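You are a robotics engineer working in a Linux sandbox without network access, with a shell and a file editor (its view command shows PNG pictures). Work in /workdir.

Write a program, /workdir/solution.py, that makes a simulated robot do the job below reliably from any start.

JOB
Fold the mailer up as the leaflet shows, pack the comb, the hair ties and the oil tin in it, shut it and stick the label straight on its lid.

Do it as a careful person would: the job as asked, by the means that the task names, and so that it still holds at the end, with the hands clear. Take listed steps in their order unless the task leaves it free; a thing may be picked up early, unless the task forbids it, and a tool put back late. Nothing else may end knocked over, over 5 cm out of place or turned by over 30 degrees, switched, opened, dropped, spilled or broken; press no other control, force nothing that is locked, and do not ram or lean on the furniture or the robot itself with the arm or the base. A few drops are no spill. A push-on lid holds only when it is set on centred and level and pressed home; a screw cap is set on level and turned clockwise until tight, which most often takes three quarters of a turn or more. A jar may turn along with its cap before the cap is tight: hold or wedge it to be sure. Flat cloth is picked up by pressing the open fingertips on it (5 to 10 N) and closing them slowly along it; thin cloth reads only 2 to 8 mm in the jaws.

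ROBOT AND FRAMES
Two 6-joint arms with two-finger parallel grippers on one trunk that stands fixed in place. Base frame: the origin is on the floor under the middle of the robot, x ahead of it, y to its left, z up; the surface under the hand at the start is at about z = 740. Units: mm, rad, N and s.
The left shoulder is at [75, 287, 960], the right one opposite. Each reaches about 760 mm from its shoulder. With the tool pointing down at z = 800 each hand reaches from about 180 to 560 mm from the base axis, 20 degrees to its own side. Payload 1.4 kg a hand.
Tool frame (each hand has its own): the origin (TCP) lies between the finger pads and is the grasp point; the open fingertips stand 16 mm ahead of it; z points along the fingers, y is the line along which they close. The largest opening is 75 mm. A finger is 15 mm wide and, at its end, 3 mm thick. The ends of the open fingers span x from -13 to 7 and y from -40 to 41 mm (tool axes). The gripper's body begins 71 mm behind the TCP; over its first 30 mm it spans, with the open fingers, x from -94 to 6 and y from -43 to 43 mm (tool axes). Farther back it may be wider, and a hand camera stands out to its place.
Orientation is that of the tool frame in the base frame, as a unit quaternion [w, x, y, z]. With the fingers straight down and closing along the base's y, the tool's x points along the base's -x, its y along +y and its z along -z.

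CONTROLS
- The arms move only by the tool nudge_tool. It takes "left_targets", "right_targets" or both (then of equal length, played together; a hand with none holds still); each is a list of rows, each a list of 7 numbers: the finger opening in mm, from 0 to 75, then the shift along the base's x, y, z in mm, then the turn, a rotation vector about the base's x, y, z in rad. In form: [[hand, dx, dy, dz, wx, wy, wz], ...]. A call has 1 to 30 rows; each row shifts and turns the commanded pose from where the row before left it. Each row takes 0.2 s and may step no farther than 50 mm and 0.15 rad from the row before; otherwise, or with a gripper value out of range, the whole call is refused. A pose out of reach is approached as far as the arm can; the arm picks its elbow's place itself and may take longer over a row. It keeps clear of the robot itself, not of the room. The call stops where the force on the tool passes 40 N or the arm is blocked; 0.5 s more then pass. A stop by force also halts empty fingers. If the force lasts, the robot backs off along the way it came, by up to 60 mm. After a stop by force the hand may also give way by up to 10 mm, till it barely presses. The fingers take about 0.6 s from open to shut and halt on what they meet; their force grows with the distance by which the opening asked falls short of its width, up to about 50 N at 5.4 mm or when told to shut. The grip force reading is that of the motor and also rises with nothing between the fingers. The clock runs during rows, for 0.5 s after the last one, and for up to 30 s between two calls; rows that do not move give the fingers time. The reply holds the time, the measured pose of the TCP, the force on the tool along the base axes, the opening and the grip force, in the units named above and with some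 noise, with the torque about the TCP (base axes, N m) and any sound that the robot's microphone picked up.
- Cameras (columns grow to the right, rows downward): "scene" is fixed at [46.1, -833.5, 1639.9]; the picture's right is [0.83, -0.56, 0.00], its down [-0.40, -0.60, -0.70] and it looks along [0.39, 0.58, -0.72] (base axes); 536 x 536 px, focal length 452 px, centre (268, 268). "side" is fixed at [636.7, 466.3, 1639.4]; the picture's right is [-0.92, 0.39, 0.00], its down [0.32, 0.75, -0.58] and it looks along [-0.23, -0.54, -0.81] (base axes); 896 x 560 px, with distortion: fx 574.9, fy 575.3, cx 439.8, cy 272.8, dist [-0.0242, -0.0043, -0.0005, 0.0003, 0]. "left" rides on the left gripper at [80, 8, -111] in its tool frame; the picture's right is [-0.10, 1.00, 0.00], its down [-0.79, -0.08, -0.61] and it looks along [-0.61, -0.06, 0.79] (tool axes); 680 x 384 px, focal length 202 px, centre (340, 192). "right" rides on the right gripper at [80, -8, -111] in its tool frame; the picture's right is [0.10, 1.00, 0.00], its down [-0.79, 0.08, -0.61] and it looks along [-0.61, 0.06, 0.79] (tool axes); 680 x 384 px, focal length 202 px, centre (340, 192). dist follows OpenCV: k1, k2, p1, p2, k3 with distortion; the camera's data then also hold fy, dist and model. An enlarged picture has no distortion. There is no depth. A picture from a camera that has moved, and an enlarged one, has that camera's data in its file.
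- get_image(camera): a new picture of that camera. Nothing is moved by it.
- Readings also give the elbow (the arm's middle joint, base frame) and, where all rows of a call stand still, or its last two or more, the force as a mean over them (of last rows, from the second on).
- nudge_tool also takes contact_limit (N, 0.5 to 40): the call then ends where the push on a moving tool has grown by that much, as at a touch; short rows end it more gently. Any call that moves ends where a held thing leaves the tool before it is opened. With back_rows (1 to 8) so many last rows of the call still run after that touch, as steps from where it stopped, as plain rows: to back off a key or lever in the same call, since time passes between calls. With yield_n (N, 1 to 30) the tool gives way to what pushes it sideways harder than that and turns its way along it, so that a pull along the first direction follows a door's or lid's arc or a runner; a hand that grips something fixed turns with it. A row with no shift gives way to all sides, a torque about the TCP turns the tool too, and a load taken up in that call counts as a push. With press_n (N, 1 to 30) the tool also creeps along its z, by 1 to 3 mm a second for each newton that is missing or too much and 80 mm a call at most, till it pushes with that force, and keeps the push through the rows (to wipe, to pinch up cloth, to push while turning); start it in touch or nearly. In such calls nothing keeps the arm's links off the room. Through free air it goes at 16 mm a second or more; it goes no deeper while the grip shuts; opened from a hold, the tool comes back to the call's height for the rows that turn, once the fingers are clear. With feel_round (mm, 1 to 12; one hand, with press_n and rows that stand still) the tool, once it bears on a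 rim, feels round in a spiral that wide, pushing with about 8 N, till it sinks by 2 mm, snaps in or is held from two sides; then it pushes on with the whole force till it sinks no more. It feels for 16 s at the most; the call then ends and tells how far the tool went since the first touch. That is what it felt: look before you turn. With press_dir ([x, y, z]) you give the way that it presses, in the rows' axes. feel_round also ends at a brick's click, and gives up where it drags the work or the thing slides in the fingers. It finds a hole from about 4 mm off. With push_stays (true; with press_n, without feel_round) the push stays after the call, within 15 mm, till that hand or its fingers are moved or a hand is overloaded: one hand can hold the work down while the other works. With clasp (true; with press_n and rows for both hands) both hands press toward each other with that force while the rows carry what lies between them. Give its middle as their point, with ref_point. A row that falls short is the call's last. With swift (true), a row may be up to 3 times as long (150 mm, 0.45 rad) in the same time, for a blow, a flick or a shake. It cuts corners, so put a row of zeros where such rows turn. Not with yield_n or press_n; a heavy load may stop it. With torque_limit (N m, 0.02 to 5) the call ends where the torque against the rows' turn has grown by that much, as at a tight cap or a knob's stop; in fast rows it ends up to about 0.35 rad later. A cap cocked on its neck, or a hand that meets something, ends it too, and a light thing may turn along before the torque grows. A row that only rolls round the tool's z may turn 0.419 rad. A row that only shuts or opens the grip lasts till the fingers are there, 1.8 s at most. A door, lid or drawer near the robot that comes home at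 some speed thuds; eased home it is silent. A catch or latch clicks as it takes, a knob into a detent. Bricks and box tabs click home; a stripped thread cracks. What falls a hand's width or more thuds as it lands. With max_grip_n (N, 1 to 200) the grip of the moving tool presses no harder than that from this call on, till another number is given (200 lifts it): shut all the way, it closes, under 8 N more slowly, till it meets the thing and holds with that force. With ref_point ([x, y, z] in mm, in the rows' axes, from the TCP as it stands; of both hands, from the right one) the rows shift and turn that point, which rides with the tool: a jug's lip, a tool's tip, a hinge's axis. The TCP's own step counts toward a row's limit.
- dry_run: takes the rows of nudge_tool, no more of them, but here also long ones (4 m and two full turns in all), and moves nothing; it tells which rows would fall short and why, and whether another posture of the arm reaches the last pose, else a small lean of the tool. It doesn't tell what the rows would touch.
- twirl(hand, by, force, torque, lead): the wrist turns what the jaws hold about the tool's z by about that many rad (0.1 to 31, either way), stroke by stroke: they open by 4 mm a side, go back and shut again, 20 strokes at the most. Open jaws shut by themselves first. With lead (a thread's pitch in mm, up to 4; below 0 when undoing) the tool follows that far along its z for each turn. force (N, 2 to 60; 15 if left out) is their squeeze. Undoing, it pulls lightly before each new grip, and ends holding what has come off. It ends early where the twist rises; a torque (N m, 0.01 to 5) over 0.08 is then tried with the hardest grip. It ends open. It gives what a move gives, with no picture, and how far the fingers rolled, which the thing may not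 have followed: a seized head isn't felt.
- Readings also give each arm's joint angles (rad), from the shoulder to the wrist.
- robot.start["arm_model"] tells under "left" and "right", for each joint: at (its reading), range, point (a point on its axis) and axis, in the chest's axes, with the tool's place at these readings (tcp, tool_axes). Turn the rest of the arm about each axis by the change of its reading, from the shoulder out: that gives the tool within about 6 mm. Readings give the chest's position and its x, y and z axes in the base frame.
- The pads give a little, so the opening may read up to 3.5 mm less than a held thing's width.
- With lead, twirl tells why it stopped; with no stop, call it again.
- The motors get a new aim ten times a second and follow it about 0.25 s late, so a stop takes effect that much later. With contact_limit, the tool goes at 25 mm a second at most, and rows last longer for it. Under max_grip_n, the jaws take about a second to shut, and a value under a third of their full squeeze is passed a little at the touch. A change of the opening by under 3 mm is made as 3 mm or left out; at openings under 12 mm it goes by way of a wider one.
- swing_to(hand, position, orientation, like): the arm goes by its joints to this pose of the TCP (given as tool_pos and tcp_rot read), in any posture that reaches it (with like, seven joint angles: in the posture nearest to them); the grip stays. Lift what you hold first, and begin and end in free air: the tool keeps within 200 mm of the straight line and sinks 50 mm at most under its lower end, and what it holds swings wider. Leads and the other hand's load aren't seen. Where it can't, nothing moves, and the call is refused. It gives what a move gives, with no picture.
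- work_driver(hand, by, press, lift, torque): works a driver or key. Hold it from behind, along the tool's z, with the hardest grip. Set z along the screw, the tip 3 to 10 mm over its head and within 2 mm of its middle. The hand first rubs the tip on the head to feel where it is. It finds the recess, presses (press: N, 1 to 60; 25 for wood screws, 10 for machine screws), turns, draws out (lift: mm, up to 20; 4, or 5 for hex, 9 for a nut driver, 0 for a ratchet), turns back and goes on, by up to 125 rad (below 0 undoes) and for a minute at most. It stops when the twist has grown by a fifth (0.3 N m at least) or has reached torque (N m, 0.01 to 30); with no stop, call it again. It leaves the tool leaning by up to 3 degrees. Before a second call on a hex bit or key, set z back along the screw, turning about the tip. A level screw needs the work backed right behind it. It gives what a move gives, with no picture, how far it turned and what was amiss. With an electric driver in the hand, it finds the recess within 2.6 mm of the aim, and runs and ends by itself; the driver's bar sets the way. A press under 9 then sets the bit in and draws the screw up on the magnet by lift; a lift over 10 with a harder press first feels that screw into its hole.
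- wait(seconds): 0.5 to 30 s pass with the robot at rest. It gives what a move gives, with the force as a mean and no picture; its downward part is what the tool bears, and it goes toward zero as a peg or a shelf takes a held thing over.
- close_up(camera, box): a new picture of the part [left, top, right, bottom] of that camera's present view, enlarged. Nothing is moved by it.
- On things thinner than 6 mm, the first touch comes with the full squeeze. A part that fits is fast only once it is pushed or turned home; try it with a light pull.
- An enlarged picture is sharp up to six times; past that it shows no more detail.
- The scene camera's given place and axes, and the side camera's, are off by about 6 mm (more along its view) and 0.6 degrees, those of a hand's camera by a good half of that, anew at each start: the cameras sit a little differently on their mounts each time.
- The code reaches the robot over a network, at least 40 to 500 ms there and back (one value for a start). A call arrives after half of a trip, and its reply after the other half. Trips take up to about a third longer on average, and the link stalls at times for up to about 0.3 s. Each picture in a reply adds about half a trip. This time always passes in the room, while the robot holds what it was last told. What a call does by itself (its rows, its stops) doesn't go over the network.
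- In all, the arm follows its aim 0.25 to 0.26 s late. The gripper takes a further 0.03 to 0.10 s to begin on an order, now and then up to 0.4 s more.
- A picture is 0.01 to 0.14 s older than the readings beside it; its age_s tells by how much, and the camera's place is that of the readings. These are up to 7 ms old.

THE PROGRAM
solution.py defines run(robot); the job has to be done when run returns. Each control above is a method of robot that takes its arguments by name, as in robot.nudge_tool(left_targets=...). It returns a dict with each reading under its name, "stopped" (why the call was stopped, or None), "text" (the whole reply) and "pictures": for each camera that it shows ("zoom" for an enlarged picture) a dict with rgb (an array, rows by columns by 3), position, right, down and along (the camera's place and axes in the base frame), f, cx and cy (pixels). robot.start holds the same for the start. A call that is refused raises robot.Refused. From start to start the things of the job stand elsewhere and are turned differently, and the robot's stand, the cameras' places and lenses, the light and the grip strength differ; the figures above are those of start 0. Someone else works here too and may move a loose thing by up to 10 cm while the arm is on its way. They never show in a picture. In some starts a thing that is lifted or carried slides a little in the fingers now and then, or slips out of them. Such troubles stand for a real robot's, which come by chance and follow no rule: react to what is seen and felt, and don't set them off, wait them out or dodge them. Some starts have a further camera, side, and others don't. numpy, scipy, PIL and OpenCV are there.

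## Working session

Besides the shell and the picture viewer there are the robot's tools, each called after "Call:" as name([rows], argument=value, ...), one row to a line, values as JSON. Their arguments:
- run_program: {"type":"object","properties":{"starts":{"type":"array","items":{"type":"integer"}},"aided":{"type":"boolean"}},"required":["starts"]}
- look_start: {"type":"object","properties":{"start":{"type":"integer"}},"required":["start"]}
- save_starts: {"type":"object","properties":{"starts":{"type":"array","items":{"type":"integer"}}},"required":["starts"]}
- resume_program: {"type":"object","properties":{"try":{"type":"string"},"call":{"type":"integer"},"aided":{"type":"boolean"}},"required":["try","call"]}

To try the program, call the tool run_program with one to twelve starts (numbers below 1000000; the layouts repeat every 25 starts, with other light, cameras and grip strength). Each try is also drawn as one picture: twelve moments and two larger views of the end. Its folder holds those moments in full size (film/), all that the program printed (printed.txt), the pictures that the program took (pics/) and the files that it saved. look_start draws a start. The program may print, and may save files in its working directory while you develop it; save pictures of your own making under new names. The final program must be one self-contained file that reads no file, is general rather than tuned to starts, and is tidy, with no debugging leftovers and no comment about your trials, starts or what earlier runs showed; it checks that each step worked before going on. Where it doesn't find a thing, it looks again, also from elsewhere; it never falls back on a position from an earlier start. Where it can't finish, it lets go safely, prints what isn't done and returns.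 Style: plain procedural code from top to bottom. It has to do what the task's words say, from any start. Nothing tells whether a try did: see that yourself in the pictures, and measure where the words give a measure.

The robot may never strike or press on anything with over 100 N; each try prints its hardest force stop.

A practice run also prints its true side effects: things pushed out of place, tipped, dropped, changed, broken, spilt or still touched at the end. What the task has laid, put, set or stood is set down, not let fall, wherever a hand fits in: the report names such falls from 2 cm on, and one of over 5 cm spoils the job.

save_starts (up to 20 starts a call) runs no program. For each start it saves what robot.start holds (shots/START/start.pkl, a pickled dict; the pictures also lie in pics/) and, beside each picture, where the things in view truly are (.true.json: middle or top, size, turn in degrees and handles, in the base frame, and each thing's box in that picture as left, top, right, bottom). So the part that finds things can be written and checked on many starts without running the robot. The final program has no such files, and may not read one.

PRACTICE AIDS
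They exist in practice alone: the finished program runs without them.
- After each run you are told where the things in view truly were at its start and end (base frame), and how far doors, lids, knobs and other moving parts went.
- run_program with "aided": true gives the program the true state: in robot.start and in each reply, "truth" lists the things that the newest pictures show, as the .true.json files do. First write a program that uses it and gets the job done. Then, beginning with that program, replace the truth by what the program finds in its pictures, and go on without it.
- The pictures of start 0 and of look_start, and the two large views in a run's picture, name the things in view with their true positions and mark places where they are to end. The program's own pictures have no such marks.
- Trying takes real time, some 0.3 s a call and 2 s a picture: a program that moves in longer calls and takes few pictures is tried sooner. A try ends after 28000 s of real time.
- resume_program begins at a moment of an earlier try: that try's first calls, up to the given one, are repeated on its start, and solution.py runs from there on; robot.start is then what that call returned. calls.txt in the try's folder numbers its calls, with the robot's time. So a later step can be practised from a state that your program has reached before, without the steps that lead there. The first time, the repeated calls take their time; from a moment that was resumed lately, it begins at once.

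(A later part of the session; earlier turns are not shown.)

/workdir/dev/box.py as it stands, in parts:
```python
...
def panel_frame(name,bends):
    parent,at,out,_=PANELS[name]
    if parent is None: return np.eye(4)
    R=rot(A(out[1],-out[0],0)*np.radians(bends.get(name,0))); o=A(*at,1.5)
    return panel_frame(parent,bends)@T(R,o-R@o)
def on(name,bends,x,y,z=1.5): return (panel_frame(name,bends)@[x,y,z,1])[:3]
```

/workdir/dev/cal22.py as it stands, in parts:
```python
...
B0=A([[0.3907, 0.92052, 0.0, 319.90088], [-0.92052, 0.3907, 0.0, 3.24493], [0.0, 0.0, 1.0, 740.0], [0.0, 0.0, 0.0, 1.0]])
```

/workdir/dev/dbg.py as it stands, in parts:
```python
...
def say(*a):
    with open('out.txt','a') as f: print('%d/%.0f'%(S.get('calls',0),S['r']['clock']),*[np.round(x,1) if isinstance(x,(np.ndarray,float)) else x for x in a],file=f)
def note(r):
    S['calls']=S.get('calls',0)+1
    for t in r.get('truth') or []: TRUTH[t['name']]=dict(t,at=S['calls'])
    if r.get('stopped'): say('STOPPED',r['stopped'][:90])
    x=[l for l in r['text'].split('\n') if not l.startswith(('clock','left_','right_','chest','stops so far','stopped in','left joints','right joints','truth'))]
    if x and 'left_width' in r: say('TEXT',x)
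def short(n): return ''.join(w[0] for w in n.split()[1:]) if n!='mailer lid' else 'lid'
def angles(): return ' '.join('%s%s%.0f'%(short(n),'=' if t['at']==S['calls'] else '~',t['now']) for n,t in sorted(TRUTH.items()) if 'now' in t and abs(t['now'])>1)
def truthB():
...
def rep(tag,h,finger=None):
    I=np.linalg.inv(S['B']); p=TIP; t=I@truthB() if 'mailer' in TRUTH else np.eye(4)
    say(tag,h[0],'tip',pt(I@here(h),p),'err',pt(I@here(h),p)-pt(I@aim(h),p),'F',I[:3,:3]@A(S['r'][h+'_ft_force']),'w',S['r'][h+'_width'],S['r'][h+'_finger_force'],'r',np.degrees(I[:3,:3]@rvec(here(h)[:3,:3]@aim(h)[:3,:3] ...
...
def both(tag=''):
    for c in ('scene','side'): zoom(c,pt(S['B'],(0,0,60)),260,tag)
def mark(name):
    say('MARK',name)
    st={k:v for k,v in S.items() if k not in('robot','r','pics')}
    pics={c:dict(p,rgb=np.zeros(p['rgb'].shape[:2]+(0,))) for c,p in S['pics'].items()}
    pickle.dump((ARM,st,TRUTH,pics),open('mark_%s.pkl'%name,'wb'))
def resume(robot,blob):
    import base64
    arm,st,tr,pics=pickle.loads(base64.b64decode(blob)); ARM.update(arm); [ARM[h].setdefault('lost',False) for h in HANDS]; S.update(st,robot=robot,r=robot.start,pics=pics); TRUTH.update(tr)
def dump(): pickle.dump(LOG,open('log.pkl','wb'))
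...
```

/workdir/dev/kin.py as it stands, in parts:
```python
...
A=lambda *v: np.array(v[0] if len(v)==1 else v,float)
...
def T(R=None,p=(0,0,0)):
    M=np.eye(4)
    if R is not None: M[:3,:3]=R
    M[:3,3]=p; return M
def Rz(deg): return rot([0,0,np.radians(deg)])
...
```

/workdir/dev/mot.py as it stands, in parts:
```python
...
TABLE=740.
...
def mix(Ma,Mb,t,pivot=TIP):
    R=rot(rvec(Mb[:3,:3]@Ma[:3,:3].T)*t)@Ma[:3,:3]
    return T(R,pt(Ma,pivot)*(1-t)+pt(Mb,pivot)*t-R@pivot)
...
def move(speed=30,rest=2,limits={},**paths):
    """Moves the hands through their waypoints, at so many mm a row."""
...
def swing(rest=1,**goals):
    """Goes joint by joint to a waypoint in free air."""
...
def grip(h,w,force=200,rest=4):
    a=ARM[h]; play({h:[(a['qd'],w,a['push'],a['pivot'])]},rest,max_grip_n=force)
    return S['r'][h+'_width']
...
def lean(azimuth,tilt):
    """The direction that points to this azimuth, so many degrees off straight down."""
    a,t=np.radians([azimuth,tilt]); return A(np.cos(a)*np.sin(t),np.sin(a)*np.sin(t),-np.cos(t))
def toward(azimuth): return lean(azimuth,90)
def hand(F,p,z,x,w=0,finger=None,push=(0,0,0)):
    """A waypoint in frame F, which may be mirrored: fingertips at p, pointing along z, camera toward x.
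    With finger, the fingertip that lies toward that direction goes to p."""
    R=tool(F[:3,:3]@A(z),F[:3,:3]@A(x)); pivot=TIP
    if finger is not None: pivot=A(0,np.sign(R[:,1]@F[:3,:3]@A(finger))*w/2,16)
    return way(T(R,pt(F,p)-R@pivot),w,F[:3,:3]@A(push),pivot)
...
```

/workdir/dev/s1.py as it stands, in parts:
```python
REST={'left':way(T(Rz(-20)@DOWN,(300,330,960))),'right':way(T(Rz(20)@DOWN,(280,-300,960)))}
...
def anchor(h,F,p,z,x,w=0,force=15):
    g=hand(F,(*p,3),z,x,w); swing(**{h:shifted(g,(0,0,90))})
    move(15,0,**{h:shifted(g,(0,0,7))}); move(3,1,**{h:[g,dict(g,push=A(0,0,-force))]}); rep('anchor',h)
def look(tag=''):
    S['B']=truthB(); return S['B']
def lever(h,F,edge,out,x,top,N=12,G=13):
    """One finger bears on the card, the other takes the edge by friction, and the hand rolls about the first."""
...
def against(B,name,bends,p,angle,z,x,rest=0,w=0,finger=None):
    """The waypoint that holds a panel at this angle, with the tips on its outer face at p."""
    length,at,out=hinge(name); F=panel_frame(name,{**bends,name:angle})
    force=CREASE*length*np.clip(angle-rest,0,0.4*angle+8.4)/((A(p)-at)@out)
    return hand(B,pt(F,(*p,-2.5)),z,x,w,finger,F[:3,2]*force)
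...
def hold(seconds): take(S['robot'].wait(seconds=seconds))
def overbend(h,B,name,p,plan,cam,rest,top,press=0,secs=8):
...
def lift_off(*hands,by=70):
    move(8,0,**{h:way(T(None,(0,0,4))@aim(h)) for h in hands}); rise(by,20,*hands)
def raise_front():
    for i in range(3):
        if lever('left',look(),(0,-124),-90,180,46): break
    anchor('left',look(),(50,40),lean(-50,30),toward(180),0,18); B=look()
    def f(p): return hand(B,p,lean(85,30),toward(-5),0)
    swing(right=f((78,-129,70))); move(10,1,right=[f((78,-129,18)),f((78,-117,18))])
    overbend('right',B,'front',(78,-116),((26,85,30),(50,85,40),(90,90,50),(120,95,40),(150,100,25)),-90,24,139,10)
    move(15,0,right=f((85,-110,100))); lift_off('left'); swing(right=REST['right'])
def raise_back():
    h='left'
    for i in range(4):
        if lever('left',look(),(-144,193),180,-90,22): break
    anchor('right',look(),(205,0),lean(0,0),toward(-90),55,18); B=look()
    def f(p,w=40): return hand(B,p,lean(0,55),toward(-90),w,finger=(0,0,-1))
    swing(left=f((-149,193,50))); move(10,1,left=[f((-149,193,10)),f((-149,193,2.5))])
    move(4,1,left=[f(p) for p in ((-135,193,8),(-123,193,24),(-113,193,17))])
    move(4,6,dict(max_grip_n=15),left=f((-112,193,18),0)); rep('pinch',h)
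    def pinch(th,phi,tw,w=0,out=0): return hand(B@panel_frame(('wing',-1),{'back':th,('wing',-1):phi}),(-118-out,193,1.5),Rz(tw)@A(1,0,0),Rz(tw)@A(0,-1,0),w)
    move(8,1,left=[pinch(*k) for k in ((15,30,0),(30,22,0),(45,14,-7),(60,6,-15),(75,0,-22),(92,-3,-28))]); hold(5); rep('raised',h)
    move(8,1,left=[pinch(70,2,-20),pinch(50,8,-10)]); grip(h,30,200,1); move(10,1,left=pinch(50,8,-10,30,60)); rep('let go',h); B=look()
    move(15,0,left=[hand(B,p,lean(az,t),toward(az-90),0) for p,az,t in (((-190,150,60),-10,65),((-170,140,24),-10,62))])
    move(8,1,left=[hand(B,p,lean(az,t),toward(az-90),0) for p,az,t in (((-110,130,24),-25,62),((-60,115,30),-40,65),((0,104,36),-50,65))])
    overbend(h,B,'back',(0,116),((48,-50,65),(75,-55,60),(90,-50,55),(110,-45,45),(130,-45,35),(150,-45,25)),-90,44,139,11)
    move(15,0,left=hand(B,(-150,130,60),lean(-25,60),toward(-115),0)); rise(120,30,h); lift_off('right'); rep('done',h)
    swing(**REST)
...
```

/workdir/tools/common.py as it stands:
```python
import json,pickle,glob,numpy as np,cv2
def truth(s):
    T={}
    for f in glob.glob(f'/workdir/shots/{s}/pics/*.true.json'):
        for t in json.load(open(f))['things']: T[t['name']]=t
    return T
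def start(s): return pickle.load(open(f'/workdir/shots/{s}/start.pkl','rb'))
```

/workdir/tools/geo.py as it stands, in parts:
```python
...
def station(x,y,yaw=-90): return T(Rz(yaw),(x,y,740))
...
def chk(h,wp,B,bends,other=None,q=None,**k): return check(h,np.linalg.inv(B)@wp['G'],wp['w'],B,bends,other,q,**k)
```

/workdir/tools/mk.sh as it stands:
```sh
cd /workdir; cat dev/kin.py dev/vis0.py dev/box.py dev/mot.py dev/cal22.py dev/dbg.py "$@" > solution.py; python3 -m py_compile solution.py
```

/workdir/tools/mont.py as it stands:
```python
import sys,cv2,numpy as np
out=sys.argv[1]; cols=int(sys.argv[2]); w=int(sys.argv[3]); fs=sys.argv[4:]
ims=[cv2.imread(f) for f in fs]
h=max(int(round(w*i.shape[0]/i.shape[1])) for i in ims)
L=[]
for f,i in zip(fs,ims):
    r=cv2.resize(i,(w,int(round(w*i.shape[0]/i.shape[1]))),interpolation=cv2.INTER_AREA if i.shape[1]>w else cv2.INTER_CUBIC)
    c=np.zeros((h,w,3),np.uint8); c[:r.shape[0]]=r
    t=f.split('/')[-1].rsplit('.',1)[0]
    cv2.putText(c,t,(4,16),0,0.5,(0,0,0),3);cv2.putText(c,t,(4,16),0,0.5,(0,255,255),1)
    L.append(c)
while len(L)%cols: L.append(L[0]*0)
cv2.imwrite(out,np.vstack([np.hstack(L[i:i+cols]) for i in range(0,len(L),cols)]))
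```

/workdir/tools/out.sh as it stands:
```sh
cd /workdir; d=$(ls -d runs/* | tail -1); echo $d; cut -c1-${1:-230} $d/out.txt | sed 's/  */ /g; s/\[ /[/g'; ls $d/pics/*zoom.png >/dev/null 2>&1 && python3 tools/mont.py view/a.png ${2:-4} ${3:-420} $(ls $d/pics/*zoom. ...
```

```bash
cd /workdir; ls runs | tail -5; ls runs/037_start22 runs/037_start22/film; tools/out.sh 200 | head -70; cat tools/geo.py; cat tools/t5.py; cat dev/vis0.py
```

```text
033_start22
034_start22
035_start22
036_start22
037_start22
runs/037_start22:
calls.txt
film
film.png
log.pkl
mark_A.pkl
mark_B.pkl
mark_C.pkl
mark_D.pkl
mark_E.pkl
out.txt
pics
printed.txt
solution.py

runs/037_start22/film:
00_0s.png
01_19s.png
02_47s.png
03_70s.png
04_89s.png
05_112s.png
06_149s.png
07_181s.png
08_220s.png
09_266s.png
10_330s.png
11_388s.png
runs/037_start22
5/13 got l tip [-329.3 263.2 2.3] err [-3.2 0. -2.7] F [0.6 0.4 3.1] w 47.2 11.1 r [-0.2 0.5 0.5] B [0. 0. 0.] 
14/34 got l tip [-206.3 132.7 3.5] err [2.5 -2.1 -1.5] F [-0.5 0. 3.4] w 51.3 14.6 r [-0.2 -0. -0.4] B [0. 0. 0.] 
23/56 got l tip [-181. 403.5 3.8] err [4.8 -1.5 -1.2] F [-1.1 -1.7 4.2] w 39.2 13.8 r [0.1 0. -0.1] B [0. 0. 0.] 
32/80 [374.1 47.2 740. ] -56.0
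33/83 MARK A
37/95 shut l tip [0.4 -97.8 -0.3] err [0.4 -3.4 -0.4] F [1. 0. 13.3] w 51.1 7.7 r [-2. 0.1 -0.2] B [-1. -4. 0.] 
38/99 slow l tip [0.4 -95.7 2.6] err [0.4 -5.7 -0.8] F [-2.5 -1.4 7. ] w 49.7 9.1 r [-0.6 0.1 0.1] B [-1. -4. 0.] fw=4
40/112 rolled l tip [-0.1 -84.1 22.5] err [-0.1 -2.3 1.6] F [-2.4 -3.3 13.9] w 49.1 14.6 r [0.2 0.6 -0.6] B [-1. -4. 0.] fw=48
42/116 up l tip [-0.7 -97.8 49.7] err [-0.7 -3.5 0.3] F [0.6 -0.2 -1.5] w 75.1 0.0 r [-1. 0.4 -0.7] B [-1. -4. 0.] fw=24
45/123 anchor l tip [48.1 41.6 0.6] err [-1.9 1.6 -2.4] F [-0.1 2.4 21.7] w 0.0 42.2 r [0.5 1. 0.2] B [0. 0. 0.] fw=24
48/137 top r tip [82. -61.8 10.9] err [4. -43.2 -31.1] F [0.2 -8.7 3.3] w 0.0 43.8 r [-9.3 -0.2 -1.2] B [0. 0. 0.] fw=85
49/138 STOPPED stopped in row 4 (right hand): the force on the tool passed its limit at 40 N (the reading
50/140 press r tip [81.8 -67.2 -0.1] err [3.8 -51.3 -39.1] F [0.7 -2.8 2.1] w 0.0 0.1 r [-10.4 0.1 -0.8] B [0. 7. 2.] fw=78
51/149 held r tip [82.2 -67. 0.1] err [4.2 -51.1 -38.9] F [0.8 -3.7 2.4] w 0.0 0.0 r [-10.5 0.2 -0.8] B [0. 7. 2.] fw=78
52/153 back r tip [77.1 -88.9 47.1] err [-1. -3.9 -5.4] F [1.1 -0.3 -4. ] w 0.0 0.1 r [-0.9 0.2 0.3] B [0. 7. 2.] fw=55
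56/163 MARK B
63/181 shut l tip [-119.1 195.4 -0.6] err [-4.7 2.4 -0.7] F [-0.7 -0.6 14.6] w 57.2 4.9 r [1.4 2.1 0.3] B [-1. 1. -0.] fw~43
64/185 slow l tip [-118. 193.8 1. ] err [-4.9 0.8 -2.5] F [-3.8 -0.6 14.6] w 54.5 12.0 r [0.4 -0.5 0.2] B [-1. 1. -0.] fw~43 llw=3
66/196 rolled l tip [-115. 193. 11.6] err [-5.3 -0. -1.6] F [-4.9 0.1 14.5] w 51.5 15.2 r [0.4 -0.1 -0.1] B [-1. 1. -0.] fw~43 llw=24
68/200 up l tip [-116.8 185.8 46.2] err [-2.5 -7.2 -3.2] F [2.8 2.7 -0.2] w 73.1 0.0 r [-0.4 0.1 -0. ] B [2. -3. -0.] fw~43 llw=9
68/200 IK short right 13.9 [497.5 -118.5 849. ] [22.3 70.2 24.5 86.3 89.7 -12. ]
71/209 anchor r tip [198.8 -10.9 0.5] err [-6.2 -10.9 -2.5] F [-1.8 -3.7 22.4] w 55.1 0.1 r [-2.2 0.5 -0.3] B [0. 0. -0.] fw~43 llw=9
75/220 pinch l tip [-110.8 185.3 15.5] err [1.2 -7.7 -2.5] F [1.7 -1. 1.1] w 2.2 39.8 r [-0.4 -1.9 -0.8] B [0. 0. -0.] fw~43 llw=33 rbe=1
78/234 raised l tip [-114. 52.9 137.3] err [4. -3.1 1.9] F [3.1 2.2 -1.2] w 2.5 16.5 r [0.7 -0.7 -1. ] B [-1. -7. 2.] fw~43 llw=-5 lid=10 rbe=1 riw=2 row=-2 rwt=2
81/241 let go l tip [-178.2 130.5 107.4] err [-1.1 -5. -4.9] F [-0.3 -0.9 -2.5] w 29.5 0.0 r [-0.4 0.3 -0.8] B [-2. -7. 2.] bw~42 fw~43 llw=5 rbe=1
84/255 top l tip [-15.8 17.9 19.9] err [-15.8 -0.8 -22.1] F [-0.7 5. 0.3] w 0.0 42.0 r [1.6 2.8 -1.2] B [3. -42. 11.] bw=85 fw~43 llw=9 lid=2 row=2
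85/257 press l tip [-29.7 15.2 2.2] err [-29.7 -0.7 -36.8] F [-0.6 2.1 0.7] w 0.0 42.5 r [3.5 7. -1.5] B [2. -42. 11.] bw=88 fw~43 llw=7 lid=4
86/266 held l tip [-30.5 14.3 1.4] err [-30.5 -1.6 -37.6] F [-1. 2. 0.6] w 0.0 41.6 r [3.5 7.2 -1.4] B [2. -42. 11.] bw=89 fw~43 llw=7 lid=4
87/269 back l tip [-2.1 79.3 45. ] err [-2.1 -5.7 -7.4] F [-1.8 -4.1 1.3] w 0.0 42.0 r [-0.3 0.3 -0.8] B [2. -42. 11.] bw=46 fw~43 llw=5
91/277 done l tip [-149.7 122.6 179.4] err [0.3 -7.4 -0.6] F [-0.5 -0.2 -1.5] w 0.0 42.3 r [-0.2 -0.7 -0.8] B [2. -42. 11.] bw~45 fw~43 llw=5
92/281 MARK C
95/292 wall r tip [43.2 -62.7 39.9] err [-1.8 -0.7 -2.1] F [0.6 0.7 1.3] w 0.0 30.9 r [0.4 0.2 -0.1] B [0. 0. -0.] bw=45 fw=42 llw=5
98/298 [335.7 13.5 740. ] -41.0
99/301 MARK D
102/309 anchor r tip [201.6 -9.6 0.5] err [-3.4 0.4 -2.5] F [1.1 -0.2 18.5] w 54.9 0.0 r [0. -0. -0.1] B [0. 0. -0.] bw=45 fw=42 llw=5
102/309 IK short left 2.3 [254.4 213.4 830.5] [-19.1 6.2 173.3 -29.6 35.6 32.6]
103/312 TEXT ["left hand out of reach, approached as far as the arm can: row 12 (row 12: the arm would meet the robot's body; short by 9.0 mm and 0.07 rad)"]
104/313 TEXT ["left hand out of reach, approached as far as the arm can: row 1 (row 1: the arm would meet the robot's body; short by 12.0 mm and 0.087 rad)"]
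105/314 TEXT ["left hand out of reach, approached as far as the arm can: row 1 (row 1: the arm would meet the robot's body; short by 16.0 mm and 0.087 rad)"]
106/315 IK short left 2.3 [254.4 213.4 830.5] [-19.1 6.2 173.3 -29.6 35.6 32.6]
107/317 IK short left 4.9 [275.5 173.7 772.3] [-2.4 50.3 171.3 -86.3 45.7 53.3]
108/318 TEXT ["left hand out of reach, approached as far as the arm can: row 1 (row 1: the arm would meet the robot's body; short by 11.0 mm and 0.017 rad)"]
109/318 TEXT ["left hand out of reach, approached as far as the arm can: row 1 (row 1: the arm would meet the robot's body; short by 9.0 mm and 0.017 rad)"]
110/319 TEXT ["left hand out of reach, approached as far as the arm can: row 1 (row 1: the arm would meet the robot's body; short by 13.0 mm and 0.017 rad)"]
110/319 IK short left 45.8 [261.4 164. 774. ] [1.2 55.2 173.3 -86.3 48.2 56.7]
110/319 IK short left 79.2 [252.6 151.1 775.6] [6.7 59.3 173.3 -86.3 52.3 61.4]
110/319 IK short left 103.8 [248.7 136. 777.1] [13.5 61.2 173.3 -86.3 57.6 66.6]
110/319 IK short left 110.3 [250.3 120.5 778.3] [19.8 59.8 173.3 -86.3 62.7 70.9]
110/319 IK short left 101.0 [257.1 106.3 778.9] [24.2 56.1 173.3 -86.3 66.4 73.7]
111/321 TEXT ["left hand out of reach, approached as far as the arm can: row 6 (row 6: the arm would meet the robot's body; short by 7.0 mm and 0.0 rad)"]
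112/322 TEXT ["left hand out of reach, approached as far as the arm can: row 1 (row 1: the arm would meet the robot's body; short by 8.0 mm and 0.0 rad)"]
113/323 TEXT ["left hand out of reach, approached as far as the arm can: row 1 (row 1: the arm would meet the robot's body; short by 8.0 mm and 0.0 rad)"]
114/328 back l tip [-153. 102.7 88.5] err [0. 0. 0.] F [-0.4 1. 2.6] w 0.0 42.0 r [0. 0. 0.] B [0. 0. -0.] bw~45 fw~42 llw=5
114/328 IK short left 116.7 [246.5 123.5 778.3] [19. 61.4 173.3 -86.3 62.1 70.4]
114/328 IK short left 110.6 [236.7 151.4 776.7] [7.2 65.9 173.3 -86.3 52.7 61.8]
114/328 IK short left 49.7 [217.5 180.5 795.6] [-8.7 52.7 173.3 -86.3 41.4 46.4]
115/330 TEXT ['left hand out of reach, approached as far as the arm can: row 8 (row 8: joint 3 at its end (1 is at the shoulder); short by 35.0 mm and 0.14 rad)']
116/331 TEXT ["left hand out of reach, approached as far as the arm can: row 1 (row 1: the arm would meet the robot's body; short by 10.0 mm and 0.035 rad)"]
117/332 TEXT ["left hand out of reach, approached as far as the arm can: row 1 (row 1: the arm would meet the robot's body; short by 25.0 mm and 0.087 rad)"]
117/332 off l tip [-151.1 59.5 58.6] err [0. 0. 0.] F [-0.7 1.3 0.9] w 0.0 41.5 r [0. 0. 0.] B [0. 0. -0.] bw~45 fw~42 llw=5
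119/334 TEXT ["left hand out of reach, approached as far as the arm can: row 1 (row 1: the arm would meet the robot's body; short by 10.0 mm and 0.07 rad)"]
120/335 TEXT ["left hand out of reach, approached as far as the arm can: row 1 (row 1: the arm would meet the robot's body; short by 10.0 mm and 0.07 rad)"]
121/336 TEXT ["left hand out of reach, approached as far as the arm can: row 1 (row 1: the arm would meet the robot's body; short by 10.0 mm and 0.07 rad)"]
123/338 TEXT ["left hand out of reach, approached as far as the arm can: row 2 (row 2: the arm would meet the robot's body; short by 8.0 mm and 0.052 rad)"]
124/340 TEXT ["left hand out of reach, approached as far as the arm can: row 6 (row 6: the arm would meet the robot's body; short by 14.0 mm and 0.07 rad)"]
125/341 TEXT ["left hand out of reach, approached as far as the arm can: row 1 (row 1: the arm would meet the robot's body; short by 10.0 mm and 0.07 rad)"]
126/342 TEXT ["left hand out of reach, approached as far as the arm can: row 3 (row 3: the arm would meet the robot's body; short by 12.0 mm and 0.07 rad)"]
127/343 TEXT ["left hand out of reach, approached as far as the arm can: row 1 (row 1: the arm would meet the robot's body; short by 13.0 mm and 0.087 rad)"]
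128/344 TEXT ["left hand out of reach, approached as far as the arm can: row 1 (row 1: the arm would meet the robot's body; short by 12.0 mm and 0.07 rad)"]
import sys; sys.path.insert(0,'/workdir/tools')
from common import *
for f in ('kin','vis0','box'): exec(open(f'/workdir/dev/{f}.py').read())
np.set_printoptions(suppress=True,linewidth=200,precision=0)
ST=start(22); ARMS={h:make_arm(ST,h) for h in('left','right')}
def hand_pts(w,h):
    P=[]
    for d in (0,6,11,18,25,33,42,50,58,64):
        t=np.interp(d,[0,11,25,42,64],[2.5,4,8,17,31]); x0=np.interp(d,[0,45,55,66],[-5,-43,-58,-94])
        for s in(1,-1):
            for x in np.linspace(x0,6,2+int((6-x0)/15)):
                for y in (0,t): P.append((x,s*min(w/2+y,max(43,w/2+8)),16-d,0,d))
    for x in np.linspace(-94,6,6):
        for y in np.linspace(-45,45,5):
            for z in(-52,-85): P.append((x,y,z,0,16-z))
    for z in range(-95,-190,-18): P.append((-44,0,z,31,16-z))
    for x in range(-10,70,12): P.append((x,0,-115,6,130))
    P.append((82,8 if h=='left' else -8,-116,19,130))
    return A(P)
def arm_pts(h,q,w):
    M,P,X=fk(ARMS[h],q,True); H=hand_pts(w,h); out=[np.c_[H[:,:3]@M[:3,:3].T+M[:3,3],H[:,3:]]]
    c=(M@[-44,0,-166.6,1])[:3]; u=X[4]*np.sign(X[4]@(P[4]-c))
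    L=[(*(c+u*k),34,200) for k in(45,62)]+[(*(P[3]+(c+u*40-P[3])*k),34,250) for k in(0,.4)]
    L+=[(*(P[2]+(P[3]-P[2])*k),32,300) for k in np.linspace(0,1,8)]+[(*(P[1]+(P[2]-P[1])*k),36,400) for k in np.linspace(.3,1,6)]
    return np.vstack(out+[A(L)])
GRID={}
for n,(_,_,_,poly) in PANELS.items():
    m=np.ones((1000,1000),np.uint8); cv2.fillPoly(m,[np.int32(np.round(poly+500))],0); GRID[n]=cv2.distanceTransform(m,cv2.DIST_L2,5)
def d_box(P,B,bends,dmin=15,skip=()):
    P=P[P[:,4]>=dmin]; best=(999,None,0)
    for n in PANELS:
        if n in skip: continue
        M=B@panel_frame(n,bends); L=(P[:,:3]-M[:3,3])@M[:3,:3]; i=np.clip(np.int32(np.round(L[:,:2]+500)),0,999)
        d=np.hypot(GRID[n][i[:,1],i[:,0]],L[:,2]-1.5)-1.5-P[:,3]; k=d.argmin()
        if d[k]<best[0]: best=(round(float(d[k])),n,int(P[k,4]))
    return best
def d_plat(P):
    P=P[P[:,4]<400]; e=np.maximum(np.c_[P[:,0]-157,P[:,2]-845],0); return (np.linalg.norm(e,axis=1)-P[:,3]).min()
def d_arms(P,Q): return (np.linalg.norm(P[:,None,:3]-Q[None,:,:3],axis=2)-P[:,None,3]-Q[None,:,3]).min()
def solve(h,G,q=None):
    a=ARMS[h]; s=1 if h=='right' else -1; best=None
    seeds=[q] if q is not None else []
    seeds+=[A(0.7,0.7,1.3,0.8,1.57,j6) for j6 in(0.7,-1.5,1.9)]
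    for q0 in seeds:
        q1,e=ik(a,G,q0,0,0.0)
        if best is None or e<best[1]: best=(q1,e)
        if e<1: break
    q1,e=best; m=np.degrees(np.minimum(q1-a['lo'],a['hi']-q1))
    return q1,e,m
def tool(z,x):
    z=unit(z); x=unit(A(x)-z*(z@A(x))); return A([x,np.cross(z,x),z]).T
def tip(R,p,at=(0,0,16)): return T(R,A(p)-R@A(at))
def station(x,y,yaw=-90): return T(Rz(yaw),(x,y,740))
def check(h,G,w,B,bends,other=None,q=None,dmin=15,skip=()):
    q,e,m=solve(h,B@G,q); P=arm_pts(h,q,w); Q=P[P[:,4]>=dmin]
    return dict(q=q,e=round(e),jm=round(m.min()),j=int(m.argmin())+1,box=d_box(P,B,bends,dmin,skip),tab=round((Q[:,2]-Q[:,3]).min()-740),plat=round(d_plat(P)),arm=round(d_arms(P,other)) if other is not None else 999,P=P)
def show(r): return 'q=%s e=%d jm=%d(j%d) box=%s tab=%d plat=%d arm=%d'%(np.degrees(r['q']),r['e'],r['jm'],r['j'],r['box'],r['tab'],r['plat'],r['arm'])
def draw(B,bends,Ps,eye=(900,-500,1200),size=500,f=900,at=None):
    at=B[:3,3]+[0,0,70] if at is None else A(at); z=unit(at-A(eye)); x=unit(np.cross(z,[0,0,1])); C=T(A([x,np.cross(z,x),z]).T,eye); p=dict(cx=size/2,cy=size/2,f=f)
    im=np.full((size,size,3),255,np.uint8); items=[]
    for n,(_,_,_,poly) in PANELS.items():
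        M=B@panel_frame(n,bends); uv,d=proj(p,C,np.c_[poly,np.full(len(poly),1.5)]@M[:3,:3].T+M[:3,3]); cv2.polylines(im,[np.int32(uv)],True,(150,60,230),1,cv2.LINE_AA)
    for P,c in zip(Ps,((200,80,0),(0,130,0),(0,0,0))):
        uv,d=proj(p,C,P[:,:3])
        for u,dd,r in zip(uv,d,P[:,3]): cv2.circle(im,tuple(map(int,u)),max(1,int(r*f/max(dd,50))),c,1,cv2.LINE_AA)
    return im
TIP=A(0,0,16)
def pt(M,p): return np.asarray(p,float)@M[:3,:3].T+M[:3,3]
_m=open('/workdir/dev/mot.py').read(); exec(_m[_m.index('def way('):_m.index('def move(')]); exec(_m[_m.index('def tool('):_m.index('def shifted(')]); exec(_m[_m.index('def mirror('):])
def chk(h,wp,B,bends,other=None,q=None,**k): return check(h,np.linalg.inv(B)@wp['G'],wp['w'],B,bends,other,q,**k)
from geo import *
B=station(350,70,-90)
W={'front':85,'back':86,('wing',-1):13}
def sh(r): return '(e%d j%d:%d %s t%d p%d a%d)'%(r['e'],r['j'],r['jm'],str(r['box']).replace("'",""),r['tab'],r['plat'],r['arm'])
for h,s in (('left',-1),('right',1)):
    F=mirror(B,s); o='left' if s>0 else 'right'; print(h)
    def ear(n,a,r=45,u=25): y=(59+u)*(1 if n=='back' else -1); return on((n+' ear',1),{**W,(n+' ear',1):a},95+r,y,-2)
    an=chk(o,hand(F,(-205,-10,3),lean(0,0),toward(-90),55),B,W); print('anchor',sh(an))
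    print('a',[sh(chk(h,hand(F,ear('back',a),lean(190,60),toward(-80)),B,{**W,('back ear',s):a},an['P'],dmin=20)) for a in(-25,0,40,80)])
    print('b',[sh(chk(h,hand(F,ear('front',a),lean(170,48),toward(-10)),B,{**W,('back ear',s):45,('front ear',s):a},an['P'],dmin=20)) for a in(-25,0,40,80)])
    print('c',[sh(chk(h,hand(F,(ear('back',a)[0],0,25),lean(180,48),toward(0),2*ear('back',a)[1]-3),B,{**W,('back ear',s):a,('front ear',s):a},an['P'],dmin=20)) for a in(45,90,120,150)])
    E={**W,**{(n+' ear',k):90 for n in('front','back') for k in(1,-1)}}
    for tw in (0,15,25):
      print('H',tw,[sh(chk(h,hand(F@T(None,(167,-30,3))@T(Rx(tw)),(0,0,0),lean(0,l),toward(-90),66,finger=(-1,0,0)),B,E,an['P'])) for l in(-4,12,24)])
    print('H camout',[sh(chk(h,hand(F,(167,-40,3),lean(0,l),toward(-90),66,finger=(-1,0,0)),B,E,an['P'])) for l in(-4,12,24)])
    for tw in (15,):
      for a,t,w in ((4,55,0),(15,55,0),(30,50,0),(45,35,30),(60,10,75),(70,0,70),(80,0,45),(90,0,8)):
        b={**E,('outer',s):a,('top',s):a,('inner',s):a}; p=on(('inner',1),{('outer',1):a,('top',1):a,('inner',1):a},222,-30,-2)
        R=Rx(tw); print(tw,a,p,sh(chk(h,hand(F,p,R@lean(180,t),R@toward(-90),w,finger=(-1,0,1)),B,b,an['P'],dmin=20)))
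HALF=[(0,297),(63,297),(76,292),(82,283),(83.2,275),(83.2,239),(88,239),(88,231),(144,212),(144,174),(134,157),(119,139),(105,130),(88,126),(88,124),(96,124),(96,122),(127,120),(150.5,106),(150.5,67),(146,62),(146,60.5),(165,60.5),(165,58),(234.5,53),(234.5,-53),(165,-58),(165,-60.5),(146,-60.5),(146,-62),(150.5,-67),(150.5,-106),(127,-120),(96,-122),(96,-124),(10,-124),(7,-117),(0,-114)]
OUT=A(HALF+[(-x,y) for x,y in HALF[-2:0:-1]])
def cam_T(p): return T(A([p['right'],p['down'],p['along']]).T,p['position'])
def proj(p,C,P):
    d=(P-C[:3,3])@C[:3,:3]; z=np.maximum(d[...,2],1e-3)
    return np.stack([p['cx']+p['f']*d[...,0]/z,p['cy']+p['f']*d[...,1]/z],-1),d[...,2]
def samp(img,uv):
    return cv2.remap(img,(uv[...,0]-0.5).astype('f4'),(uv[...,1]-0.5).astype('f4'),cv2.INTER_LINEAR,borderMode=cv2.BORDER_REPLICATE)
def outline_pts(step=4):
    P=[];N=[]
    for a,b in zip(OUT,np.roll(OUT,-1,0)):
        L=np.linalg.norm(b-a)
        if L<9: continue
        t=(b-a)/L
        for s in np.arange(2.5,L-2,step): P.append(a+t*s); N.append([-t[1],t[0]])
    return np.c_[P,np.full(len(P),3.)],np.c_[N,np.zeros(len(N))]
def fit_cam(p,C,ranges=(25,12,6,3,3)):
    """camera pose in the mailer frame"""
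    rgb=p['rgb'].astype('f4'); H,W=rgb.shape[:2]
    P,N=outline_pts()
    for rg in ranges:
        uv,z=proj(p,C,P); uv2,_=proj(p,C,P+N*0.5)
        tv,_=proj(p,C,P+np.cross([0,0,1],N)*0.5); t=tv-uv; t/=np.linalg.norm(t,axis=1)[:,None]+1e-9
        n=np.c_[t[:,1],-t[:,0]]; n*=np.sign(((uv2-uv)*n).sum(1))[:,None]
        s=np.arange(-rg-3,rg+3.1,0.5)
        prof=samp(rgb,uv[:,None]+n[:,None]*s[None,:,None])
        B=prof[...,2]; g=B[:,:-4]-B[:,4:]; sc=s[2:-2]
        ins=np.roll(prof,3,1)[:,2:-2]; outs=np.roll(prof,-5,1)[:,2:-2]
        good=(ins[...,0]>ins[...,1]*1.08)&(ins[...,2]>0.55*ins[...,0])&(outs[...,2]<0.6*outs[...,0])
        g=np.where(good,g,0); k=g.argmax(1); i=np.arange(len(k))
        ok=(z>20)&(uv[:,0]>3)&(uv[:,0]<W-3)&(uv[:,1]>3)&(uv[:,1]<H-3)&(g[i,k]>15)&(k>2)&(k<len(sc)-3)
        G=B[:,:-4]-B[:,4:]; kk=np.clip(k,2,len(sc)-3); w=np.maximum(np.stack([G[i,kk+j] for j in(-2,-1,0,1,2)],1)-0.5*G[i,kk][:,None],0)
        off=sc[kk]+(w*A(-1,-.5,0,.5,1)).sum(1)/(w.sum(1)+1e-6)
        tgt=uv+n*off[:,None]
        from scipy.optimize import least_squares
        def res(x):
            return ((proj(p,C@T(rot(x[3:]/200),x[:3]),P[ok])[0]-tgt[ok])*n[ok]).sum(1)
        r=least_squares(res,np.zeros(6),loss='cauchy',f_scale=max(0.5,rg/6)); C=C@T(rot(r.x[3:]/200),r.x[:3])
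    return C,ok.sum(),np.median(np.abs(r.fun)),P[ok],r.fun
```

View /workdir/start0/pics/000_side.png

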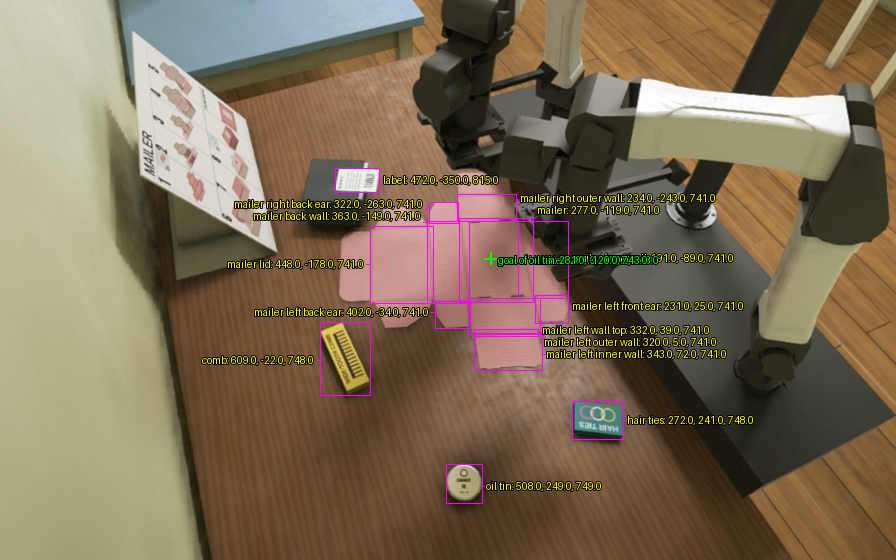

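```bash
cd /workdir
cat > tools/t7.py <<'E'
from geo import *
def sh(r): return '(e%d j%d:%d %s t%d p%d a%d)'%(r['e'],r['j'],r['jm'],str(r['box']).replace("'",""),r['tab'],r['plat'],r['arm'])
for st in ((365,50,-55),(385,50,-55),(375,70,-45),(390,70,-45)):
  B=station(*st); print(st)
  for X in (-40,40):
    def P(a,w=0,r=42): return hand(B@panel_frame('front',{'front':a}),(X,-59-r,1.5),(0,1,0),(-1,0,0),w)
    print(X,[ (a,sh(chk('left',P(a,w,r),B,{'front':min(a,142)},skip=('front',)))) for a,w,r in ((40,40,80),(45,40,42),(55,40,80),(90,0,42),(130,0,42),(146,0,42))])
E
cd tools; python3 t7.py
```

```text
(365, 50, -55)
-40 [(40, '(e0 j4:21 (62, (front ear, -1), 18) t45 p0 a999)'), (45, '(e0 j4:35 (51, (front ear, -1), 18) t26 p6 a999)'), (55, '(e0 j4:32 (62, (front ear, -1), 18) t67 p26 a999)'), (90, '(e0 j4:44 (48, (front ear, -1), 18) t61 p97 a999)'), (130, '(e0 j4:22 (41, base, 18) t44 p154 a999)'), (146, '(e0 j4:2 (23, back, 68) t26 p161 a999)')]
40 [(40, '(e0 j4:6 (51, (front ear, 1), 18) t45 p20 a999)'), (45, '(e0 j4:21 (30, (front ear, 1), 33) t26 p28 a999)'), (55, '(e0 j4:19 (51, (front ear, 1), 18) t67 p66 a999)'), (90, '(e0 j4:31 (23, (front ear, 1), 33) t61 p140 a999)'), (130, '(e0 j4:4 (23, (front ear, 1), 33) t44 p194 a999)'), (146, '(e68 j3:0 (-1, base, 18) t-3 p139 a999)')]
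(385, 50, -55)
-40 [(40, '(e0 j4:23 (62, (front ear, -1), 18) t45 p16 a999)'), (45, '(e0 j4:37 (51, (front ear, -1), 18) t26 p10 a999)'), (55, '(e0 j4:33 (62, (front ear, -1), 18) t67 p43 a999)'), (90, '(e0 j4:42 (48, (front ear, -1), 18) t61 p117 a999)'), (130, '(e0 j4:17 (41, base, 18) t44 p174 a999)'), (146, '(e31 j4:0 (11, back, 68) t14 p197 a999)')]
40 [(40, '(e0 j4:7 (51, (front ear, 1), 18) t45 p28 a999)'), (45, '(e0 j4:22 (30, (front ear, 1), 33) t26 p46 a999)'), (55, '(e0 j4:19 (51, (front ear, 1), 18) t67 p78 a999)'), (90, '(e0 j4:28 (23, (front ear, 1), 33) t62 p158 a999)'), (130, '(e10 j4:0 (8, (front ear, 1), 25) t26 p156 a999)'), (146, '(e93 j4:8 (2, base, 18) t5 p179 a999)')]
(375, 70, -45)
-40 [(40, '(e0 j4:11 (62, (front ear, -1), 18) t45 p20 a999)'), (45, '(e0 j4:25 (51, (front ear, -1), 18) t26 p7 a999)'), (55, '(e0 j4:25 (62, (front ear, -1), 18) t67 p48 a999)'), (90, '(e0 j4:44 (48, (front ear, -1), 18) t62 p100 a999)'), (130, '(e0 j4:29 (41, base, 18) t44 p156 a999)'), (146, '(e0 j4:12 (23, back, 68) t26 p167 a999)')]
40 [(40, '(e18 j4:0 (31, (front ear, 1), 18) t23 p24 a999)'), (45, '(e0 j4:9 (30, (front ear, 1), 33) t26 p49 a999)'), (55, '(e0 j4:10 (51, (front ear, 1), 18) t67 p80 a999)'), (90, '(e0 j4:30 (23, (front ear, 1), 33) t62 p149 a999)'), (130, '(e0 j4:14 (23, (front ear, 1), 33) t44 p212 a999)'), (146, '(e22 j4:0 (2, base, 18) t5 p161 a999)')]
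(390, 70, -45)
-40 [(40, '(e0 j4:11 (62, (front ear, -1), 18) t45 p20 a999)'), (45, '(e0 j4:26 (51, (front ear, -1), 18) t26 p14 a999)'), (55, '(e0 j4:25 (62, (front ear, -1), 18) t67 p59 a999)'), (90, '(e0 j4:42 (48, (front ear, -1), 18) t62 p112 a999)'), (130, '(e0 j4:26 (41, base, 18) t44 p171 a999)'), (146, '(e0 j4:8 (23, back, 68) t26 p182 a999)')]
40 [(40, '(e36 j4:0 (31, (front ear, 1), 18) t19 p44 a999)'), (45, '(e0 j4:8 (30, (front ear, 1), 33) t26 p64 a999)'), (55, '(e0 j4:8 (51, (front ear, 1), 18) t67 p91 a999)'), (90, '(e0 j4:28 (23, (front ear, 1), 33) t62 p162 a999)'), (130, '(e0 j4:7 (23, (front ear, 1), 33) t44 p204 a999)'), (146, '(e47 j3:0 (-1, base, 18) t1 p149 a999)')]
```

```bash
cd /workdir; cat > tools/t7.py <<'E'
from geo import *
def sh(r): return '(e%d j%d:%d b%d t%d p%d a%d)'%(r['e'],r['j'],r['jm'],r['box'][0],r['tab'],r['plat'],r['arm'])
for st in ((365,50,-55),(385,60,-50),(375,70,-45)):
  B=station(*st); print(st)
  an=chk('right',hand(B,(82,15,3),lean(180,35),toward(-90),0),B,{'front':90}); print('anchor',sh(an))
  for X in (-30,0,25):
    print(X,'H',[sh(chk('left',hand(B,(X,-57,3),lean(-90,l),toward(180),66,finger=(0,1,0)),B,{},an['P'])) for l in (-5,46)],
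     'scoop',[sh(chk('left',hand(B,(X,y,z),lean(90,t),toward(180),30,finger=(0,-1,0)),B,{},an['P'])) for y,z,t in ((-130,50,25),(-130,10,25),(-130,10,35),(-105,35,30))])
print('end')
for st in ((365,50,-55),(345,50,-55),(345,70,-45),(330,70,-50),(345,90,-50)):
  B=station(*st)
  def P(X,a,w=0,r=42): return hand(B@panel_frame('front',{'front':a}),(X,-59-r,1.5),(0,1,0),(-1,0,0),w)
  print(st,[sh(chk('left',P(X,146),B,{'front':142},skip=('front',))) for X in (-30,0,25)])
E
cd tools; python3 t7.py
```

```text
(365, 50, -55)
anchor (e0 j4:19 b11 t14 p200 a999)
-30 H ['(e0 j4:51 b12 t15 p54 a54)', '(e0 j4:25 b8 t11 p102 a7)'] scoop ['(e0 j4:36 b64 t64 p34 a23)', '(e0 j4:43 b27 t24 p16 a49)', '(e0 j4:37 b27 t21 p7 a48)', '(e0 j4:39 b45 t48 p39 a39)']
0 H ['(e0 j4:46 b12 t15 p70 a35)', '(e0 j4:20 b8 t11 p119 a-12)'] scoop ['(e0 j4:32 b64 t64 p47 a2)', '(e0 j4:38 b27 t24 p24 a28)', '(e0 j4:32 b27 t21 p8 a21)', '(e0 j4:35 b45 t48 p48 a21)']
25 H ['(e0 j4:42 b12 t15 p83 a21)', '(e0 j4:15 b8 t11 p133 a-23)'] scoop ['(e0 j4:27 b64 t64 p60 a-10)', '(e0 j4:33 b27 t24 p34 a6)', '(e0 j4:28 b27 t21 p15 a-1)', '(e0 j4:30 b45 t48 p57 a0)']
(385, 60, -50)
anchor (e25 j4:0 b9 t12 p150 a999)
-30 H ['(e0 j4:49 b12 t15 p70 a12)', '(e0 j4:25 b8 t11 p125 a2)'] scoop ['(e0 j4:33 b64 t64 p57 a-14)', '(e0 j4:39 b27 t24 p26 a-9)', '(e0 j4:33 b27 t21 p10 a-1)', '(e0 j4:36 b45 t48 p50 a-15)']
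0 H ['(e0 j4:44 b12 t15 p88 a-13)', '(e0 j4:20 b8 t11 p144 a-11)'] scoop ['(e0 j4:28 b64 t64 p70 a-42)', '(e0 j4:34 b27 t24 p41 a-34)', '(e0 j4:28 b27 t21 p23 a-19)', '(e0 j4:31 b45 t48 p63 a-43)']
25 H ['(e0 j4:39 b12 t15 p104 a-28)', '(e0 j4:14 b8 t11 p160 a-15)'] scoop ['(e0 j4:23 b64 t64 p80 a-56)', '(e0 j4:29 b27 t24 p55 a-44)', '(e0 j4:23 b27 t21 p36 a-39)', '(e0 j4:26 b45 t48 p75 a-58)']
(375, 70, -45)
anchor (e31 j3:0 b6 t9 p143 a999)
-30 H ['(e0 j4:49 b12 t15 p59 a2)', '(e0 j4:33 b8 t11 p119 a0)'] scoop ['(e0 j4:30 b64 t64 p56 a-26)', '(e0 j4:36 b27 t24 p22 a-22)', '(e0 j4:29 b27 t21 p8 a-11)', '(e0 j4:32 b45 t48 p45 a-28)']
0 H ['(e0 j4:44 b12 t15 p79 a-20)', '(e0 j4:28 b8 t11 p140 a-6)'] scoop ['(e0 j4:25 b64 t64 p67 a-50)', '(e0 j4:31 b27 t24 p36 a-44)', '(e0 j4:24 b27 t21 p19 a-31)', '(e0 j4:28 b45 t48 p58 a-54)']
25 H ['(e0 j4:39 b12 t15 p96 a-36)', '(e0 j4:24 b8 t11 p157 a-13)'] scoop ['(e0 j4:20 b64 t64 p77 a-50)', '(e0 j4:26 b27 t24 p51 a-49)', '(e0 j4:18 b27 t21 p34 a-50)', '(e0 j4:23 b45 t48 p71 a-53)']
end
(365, 50, -55) ['(e2 j4:0 b22 t25 p167 a999)', '(e58 j4:0 b4 t7 p178 a999)', '(e63 j4:0 b-1 t-8 p139 a999)']
(345, 50, -55) ['(e0 j4:6 b23 t26 p146 a999)', '(e0 j4:0 b23 t26 p164 a999)', '(e53 j4:0 b6 t9 p171 a999)']
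(345, 70, -45) ['(e0 j4:19 b23 t26 p144 a999)', '(e0 j4:14 b23 t26 p166 a999)', '(e0 j4:10 b23 t26 p183 a999)']
(330, 70, -50) ['(e0 j4:16 b23 t26 p130 a999)', '(e0 j4:12 b23 t26 p150 a999)', '(e0 j4:7 b23 t26 p166 a999)']
(345, 90, -50) ['(e0 j4:11 b23 t26 p145 a999)', '(e0 j4:7 b23 t26 p165 a999)', '(e0 j4:2 b23 t26 p181 a999)']
```

```bash
cd /workdir; python3 - <<'E'
s=open('dev/s1.py').read()
a=s.index('def raise_front'); b=s.index('def raise_back')
s=s[:a]+'''def station(x,y,yaw): return T(Rz(yaw),(x,y,TABLE))
def between(B0,B1,t): return mix(B0,B1,np.clip(t,0,1),np.zeros(3))
def raise_front():
    for i in range(3):
        if lever('left',look(),(0,-124),-90,180,46): break
    anchor('left',look(),(50,40),lean(-50,30),toward(180),0,18); B=look()
    def f(p): return hand(B,p,lean(85,30),toward(-5),0)
    def g(a,rest=24): return against(B,'front',{},(78,-116),a,lean(85,30+a/9),toward(-5),rest)
    swing(right=f((78,-129,70))); move(10,1,right=[f((78,-129,18)),f((78,-117,18))]); rep('under','right')
    for a in (40,60,80,100): move(6,1,right=[g(a-10),g(a)]); rep('push %d'%a,'right')
    hold(4); move(10,0,right=[g(a,60) for a in (80,60,45)]+[f((78,-125,35)),f((85,-125,100))]); lift_off('left'); swing(right=REST['right']); rep('off','right')
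    mark('A2')
    finish_front()
def finish_front():
    h='left'; B=look(); B1=station(340,70,-42); B2=station(365,50,-55)
    def p(B,a,w=0,r=40,down=0): g=hand(B@panel_frame('front',{'front':a}),(25,-59-r,1.5),(0,1,0),(-1,0,0),w); return dict(g,push=A(0,0,-down))
    swing(left=p(B,60,50,105)); move(10,2,left=p(B,60,50)); rep('round',h); grip(h,0,200,3); rep('pinch',h)
    S['B']=B1
    move(8,1,left=[p(between(B,B1,(a-60)/50),a,down=max(0,a-90)/12) for a in (75,90,105,120,135)]); rep('135',h)
    move(5,2,left=p(B1,143,down=6)); rep('143',h)
    move(5,2,left=p(B1,149,down=8)); rep('149',h); hold(7); rep('held',h)
    S['B']=B2
    move(8,2,left=[p(B1,135,down=3),p(B1,115,down=1),p(B1,90),p(B2,88)]); rep('back',h)
    grip(h,40,200,1); move(15,0,left=p(B2,88,40,110)); rep('off',h)
'''+s[b:]
s=s.replace("(205,0),lean(0,0),toward(-90),55,18)","(180,0),lean(180,10),toward(-90),75,20)")
s=s.replace("((-110,130,24),-25,62),((-60,115,30),-40,65),((0,104,36),-50,65))])","((-110,130,24),-25,62),((-40,115,30),-40,65),((45,104,36),-50,65))])")
s=s.replace("overbend(h,B,'back',(0,116)","overbend(h,B,'back',(45,116)")
open('dev/s1.py','w').write(s)
s=open('dev/dbg.py').read()
s=s.replace("if x and 'left_width' in r: say('TEXT',x)","if x and 'left_width' in r:\n        say('TEXT',x); S['bad']=S.get('bad',0)+1\n        if S['bad']>5: dump(); raise SystemExit")
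open('dev/dbg.py','w').write(s)
E
cat > dev/e12.py <<'E'
def run(robot):
    resume(robot,BLOB)
    raise_front(); mark('B')
    raise_back(); mark('C'); both()
    dump()
E
cat > tools/t7.py <<'E'
from geo import *
def sh(r): return '(e%d j%d:%d %s t%d p%d a%d)'%(r['e'],r['j'],r['jm'],str(r['box']).replace("'",""),r['tab'],r['plat'],r['arm'])
for st in ((365,50,-55),(374,47,-56)):
  B=station(*st); print(st)
  W={'front':85}
  an=chk('right',hand(B,(180,0,3),lean(180,10),toward(-90),75),B,{**W,'back':142}); print('anchor',sh(an),sh(chk('right',hand(B,(180,0,93),lean(180,10),toward(-90),75),B,W)))
  for a,az,t in ((48,-50,65),(75,-55,60),(90,-50,55),(110,-45,45),(130,-45,35),(143,-45,28)):
    print(a,sh(chk('left',hand(B,on('back',{'back':a},45,116,-2.5),lean(az,t),toward(az-90),0),B,{**W,'back':a},an['P'])))
E
cd tools; python3 t7.py
```

```text
(365, 50, -55)
anchor (e0 j4:25 (0, (back ear, 1), 25) t13 p229 a999) (e0 j4:8 (81, (front ear, 1), 18) t103 p240 a999)
48 (e0 j4:17 (-18, (wing, -1), 130) t29 p210 a102)
75 (e0 j4:15 (5, lid, 18) t51 p219 a87)
90 (e0 j5:33 (7, lid, 18) t61 p217 a80)
110 (e0 j5:44 (10, lid, 18) t65 p190 a65)
130 (e0 j4:50 (14, lid, 18) t59 p175 a47)
143 (e0 j4:49 (16, back, 18) t52 p165 a38)
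(374, 47, -56)
anchor (e0 j4:24 (0, (back ear, 1), 25) t13 p226 a999) (e0 j4:7 (81, (front ear, 1), 18) t103 p236 a999)
48 (e0 j4:6 (-18, (wing, -1), 130) t29 p186 a102)
75 (e0 j4:6 (5, lid, 18) t51 p200 a87)
90 (e0 j4:32 (7, lid, 18) t61 p229 a80)
110 (e0 j5:43 (10, lid, 18) t65 p201 a65)
130 (e0 j4:47 (14, lid, 18) t59 p185 a47)
143 (e0 j4:47 (16, back, 18) t52 p175 a38)
```

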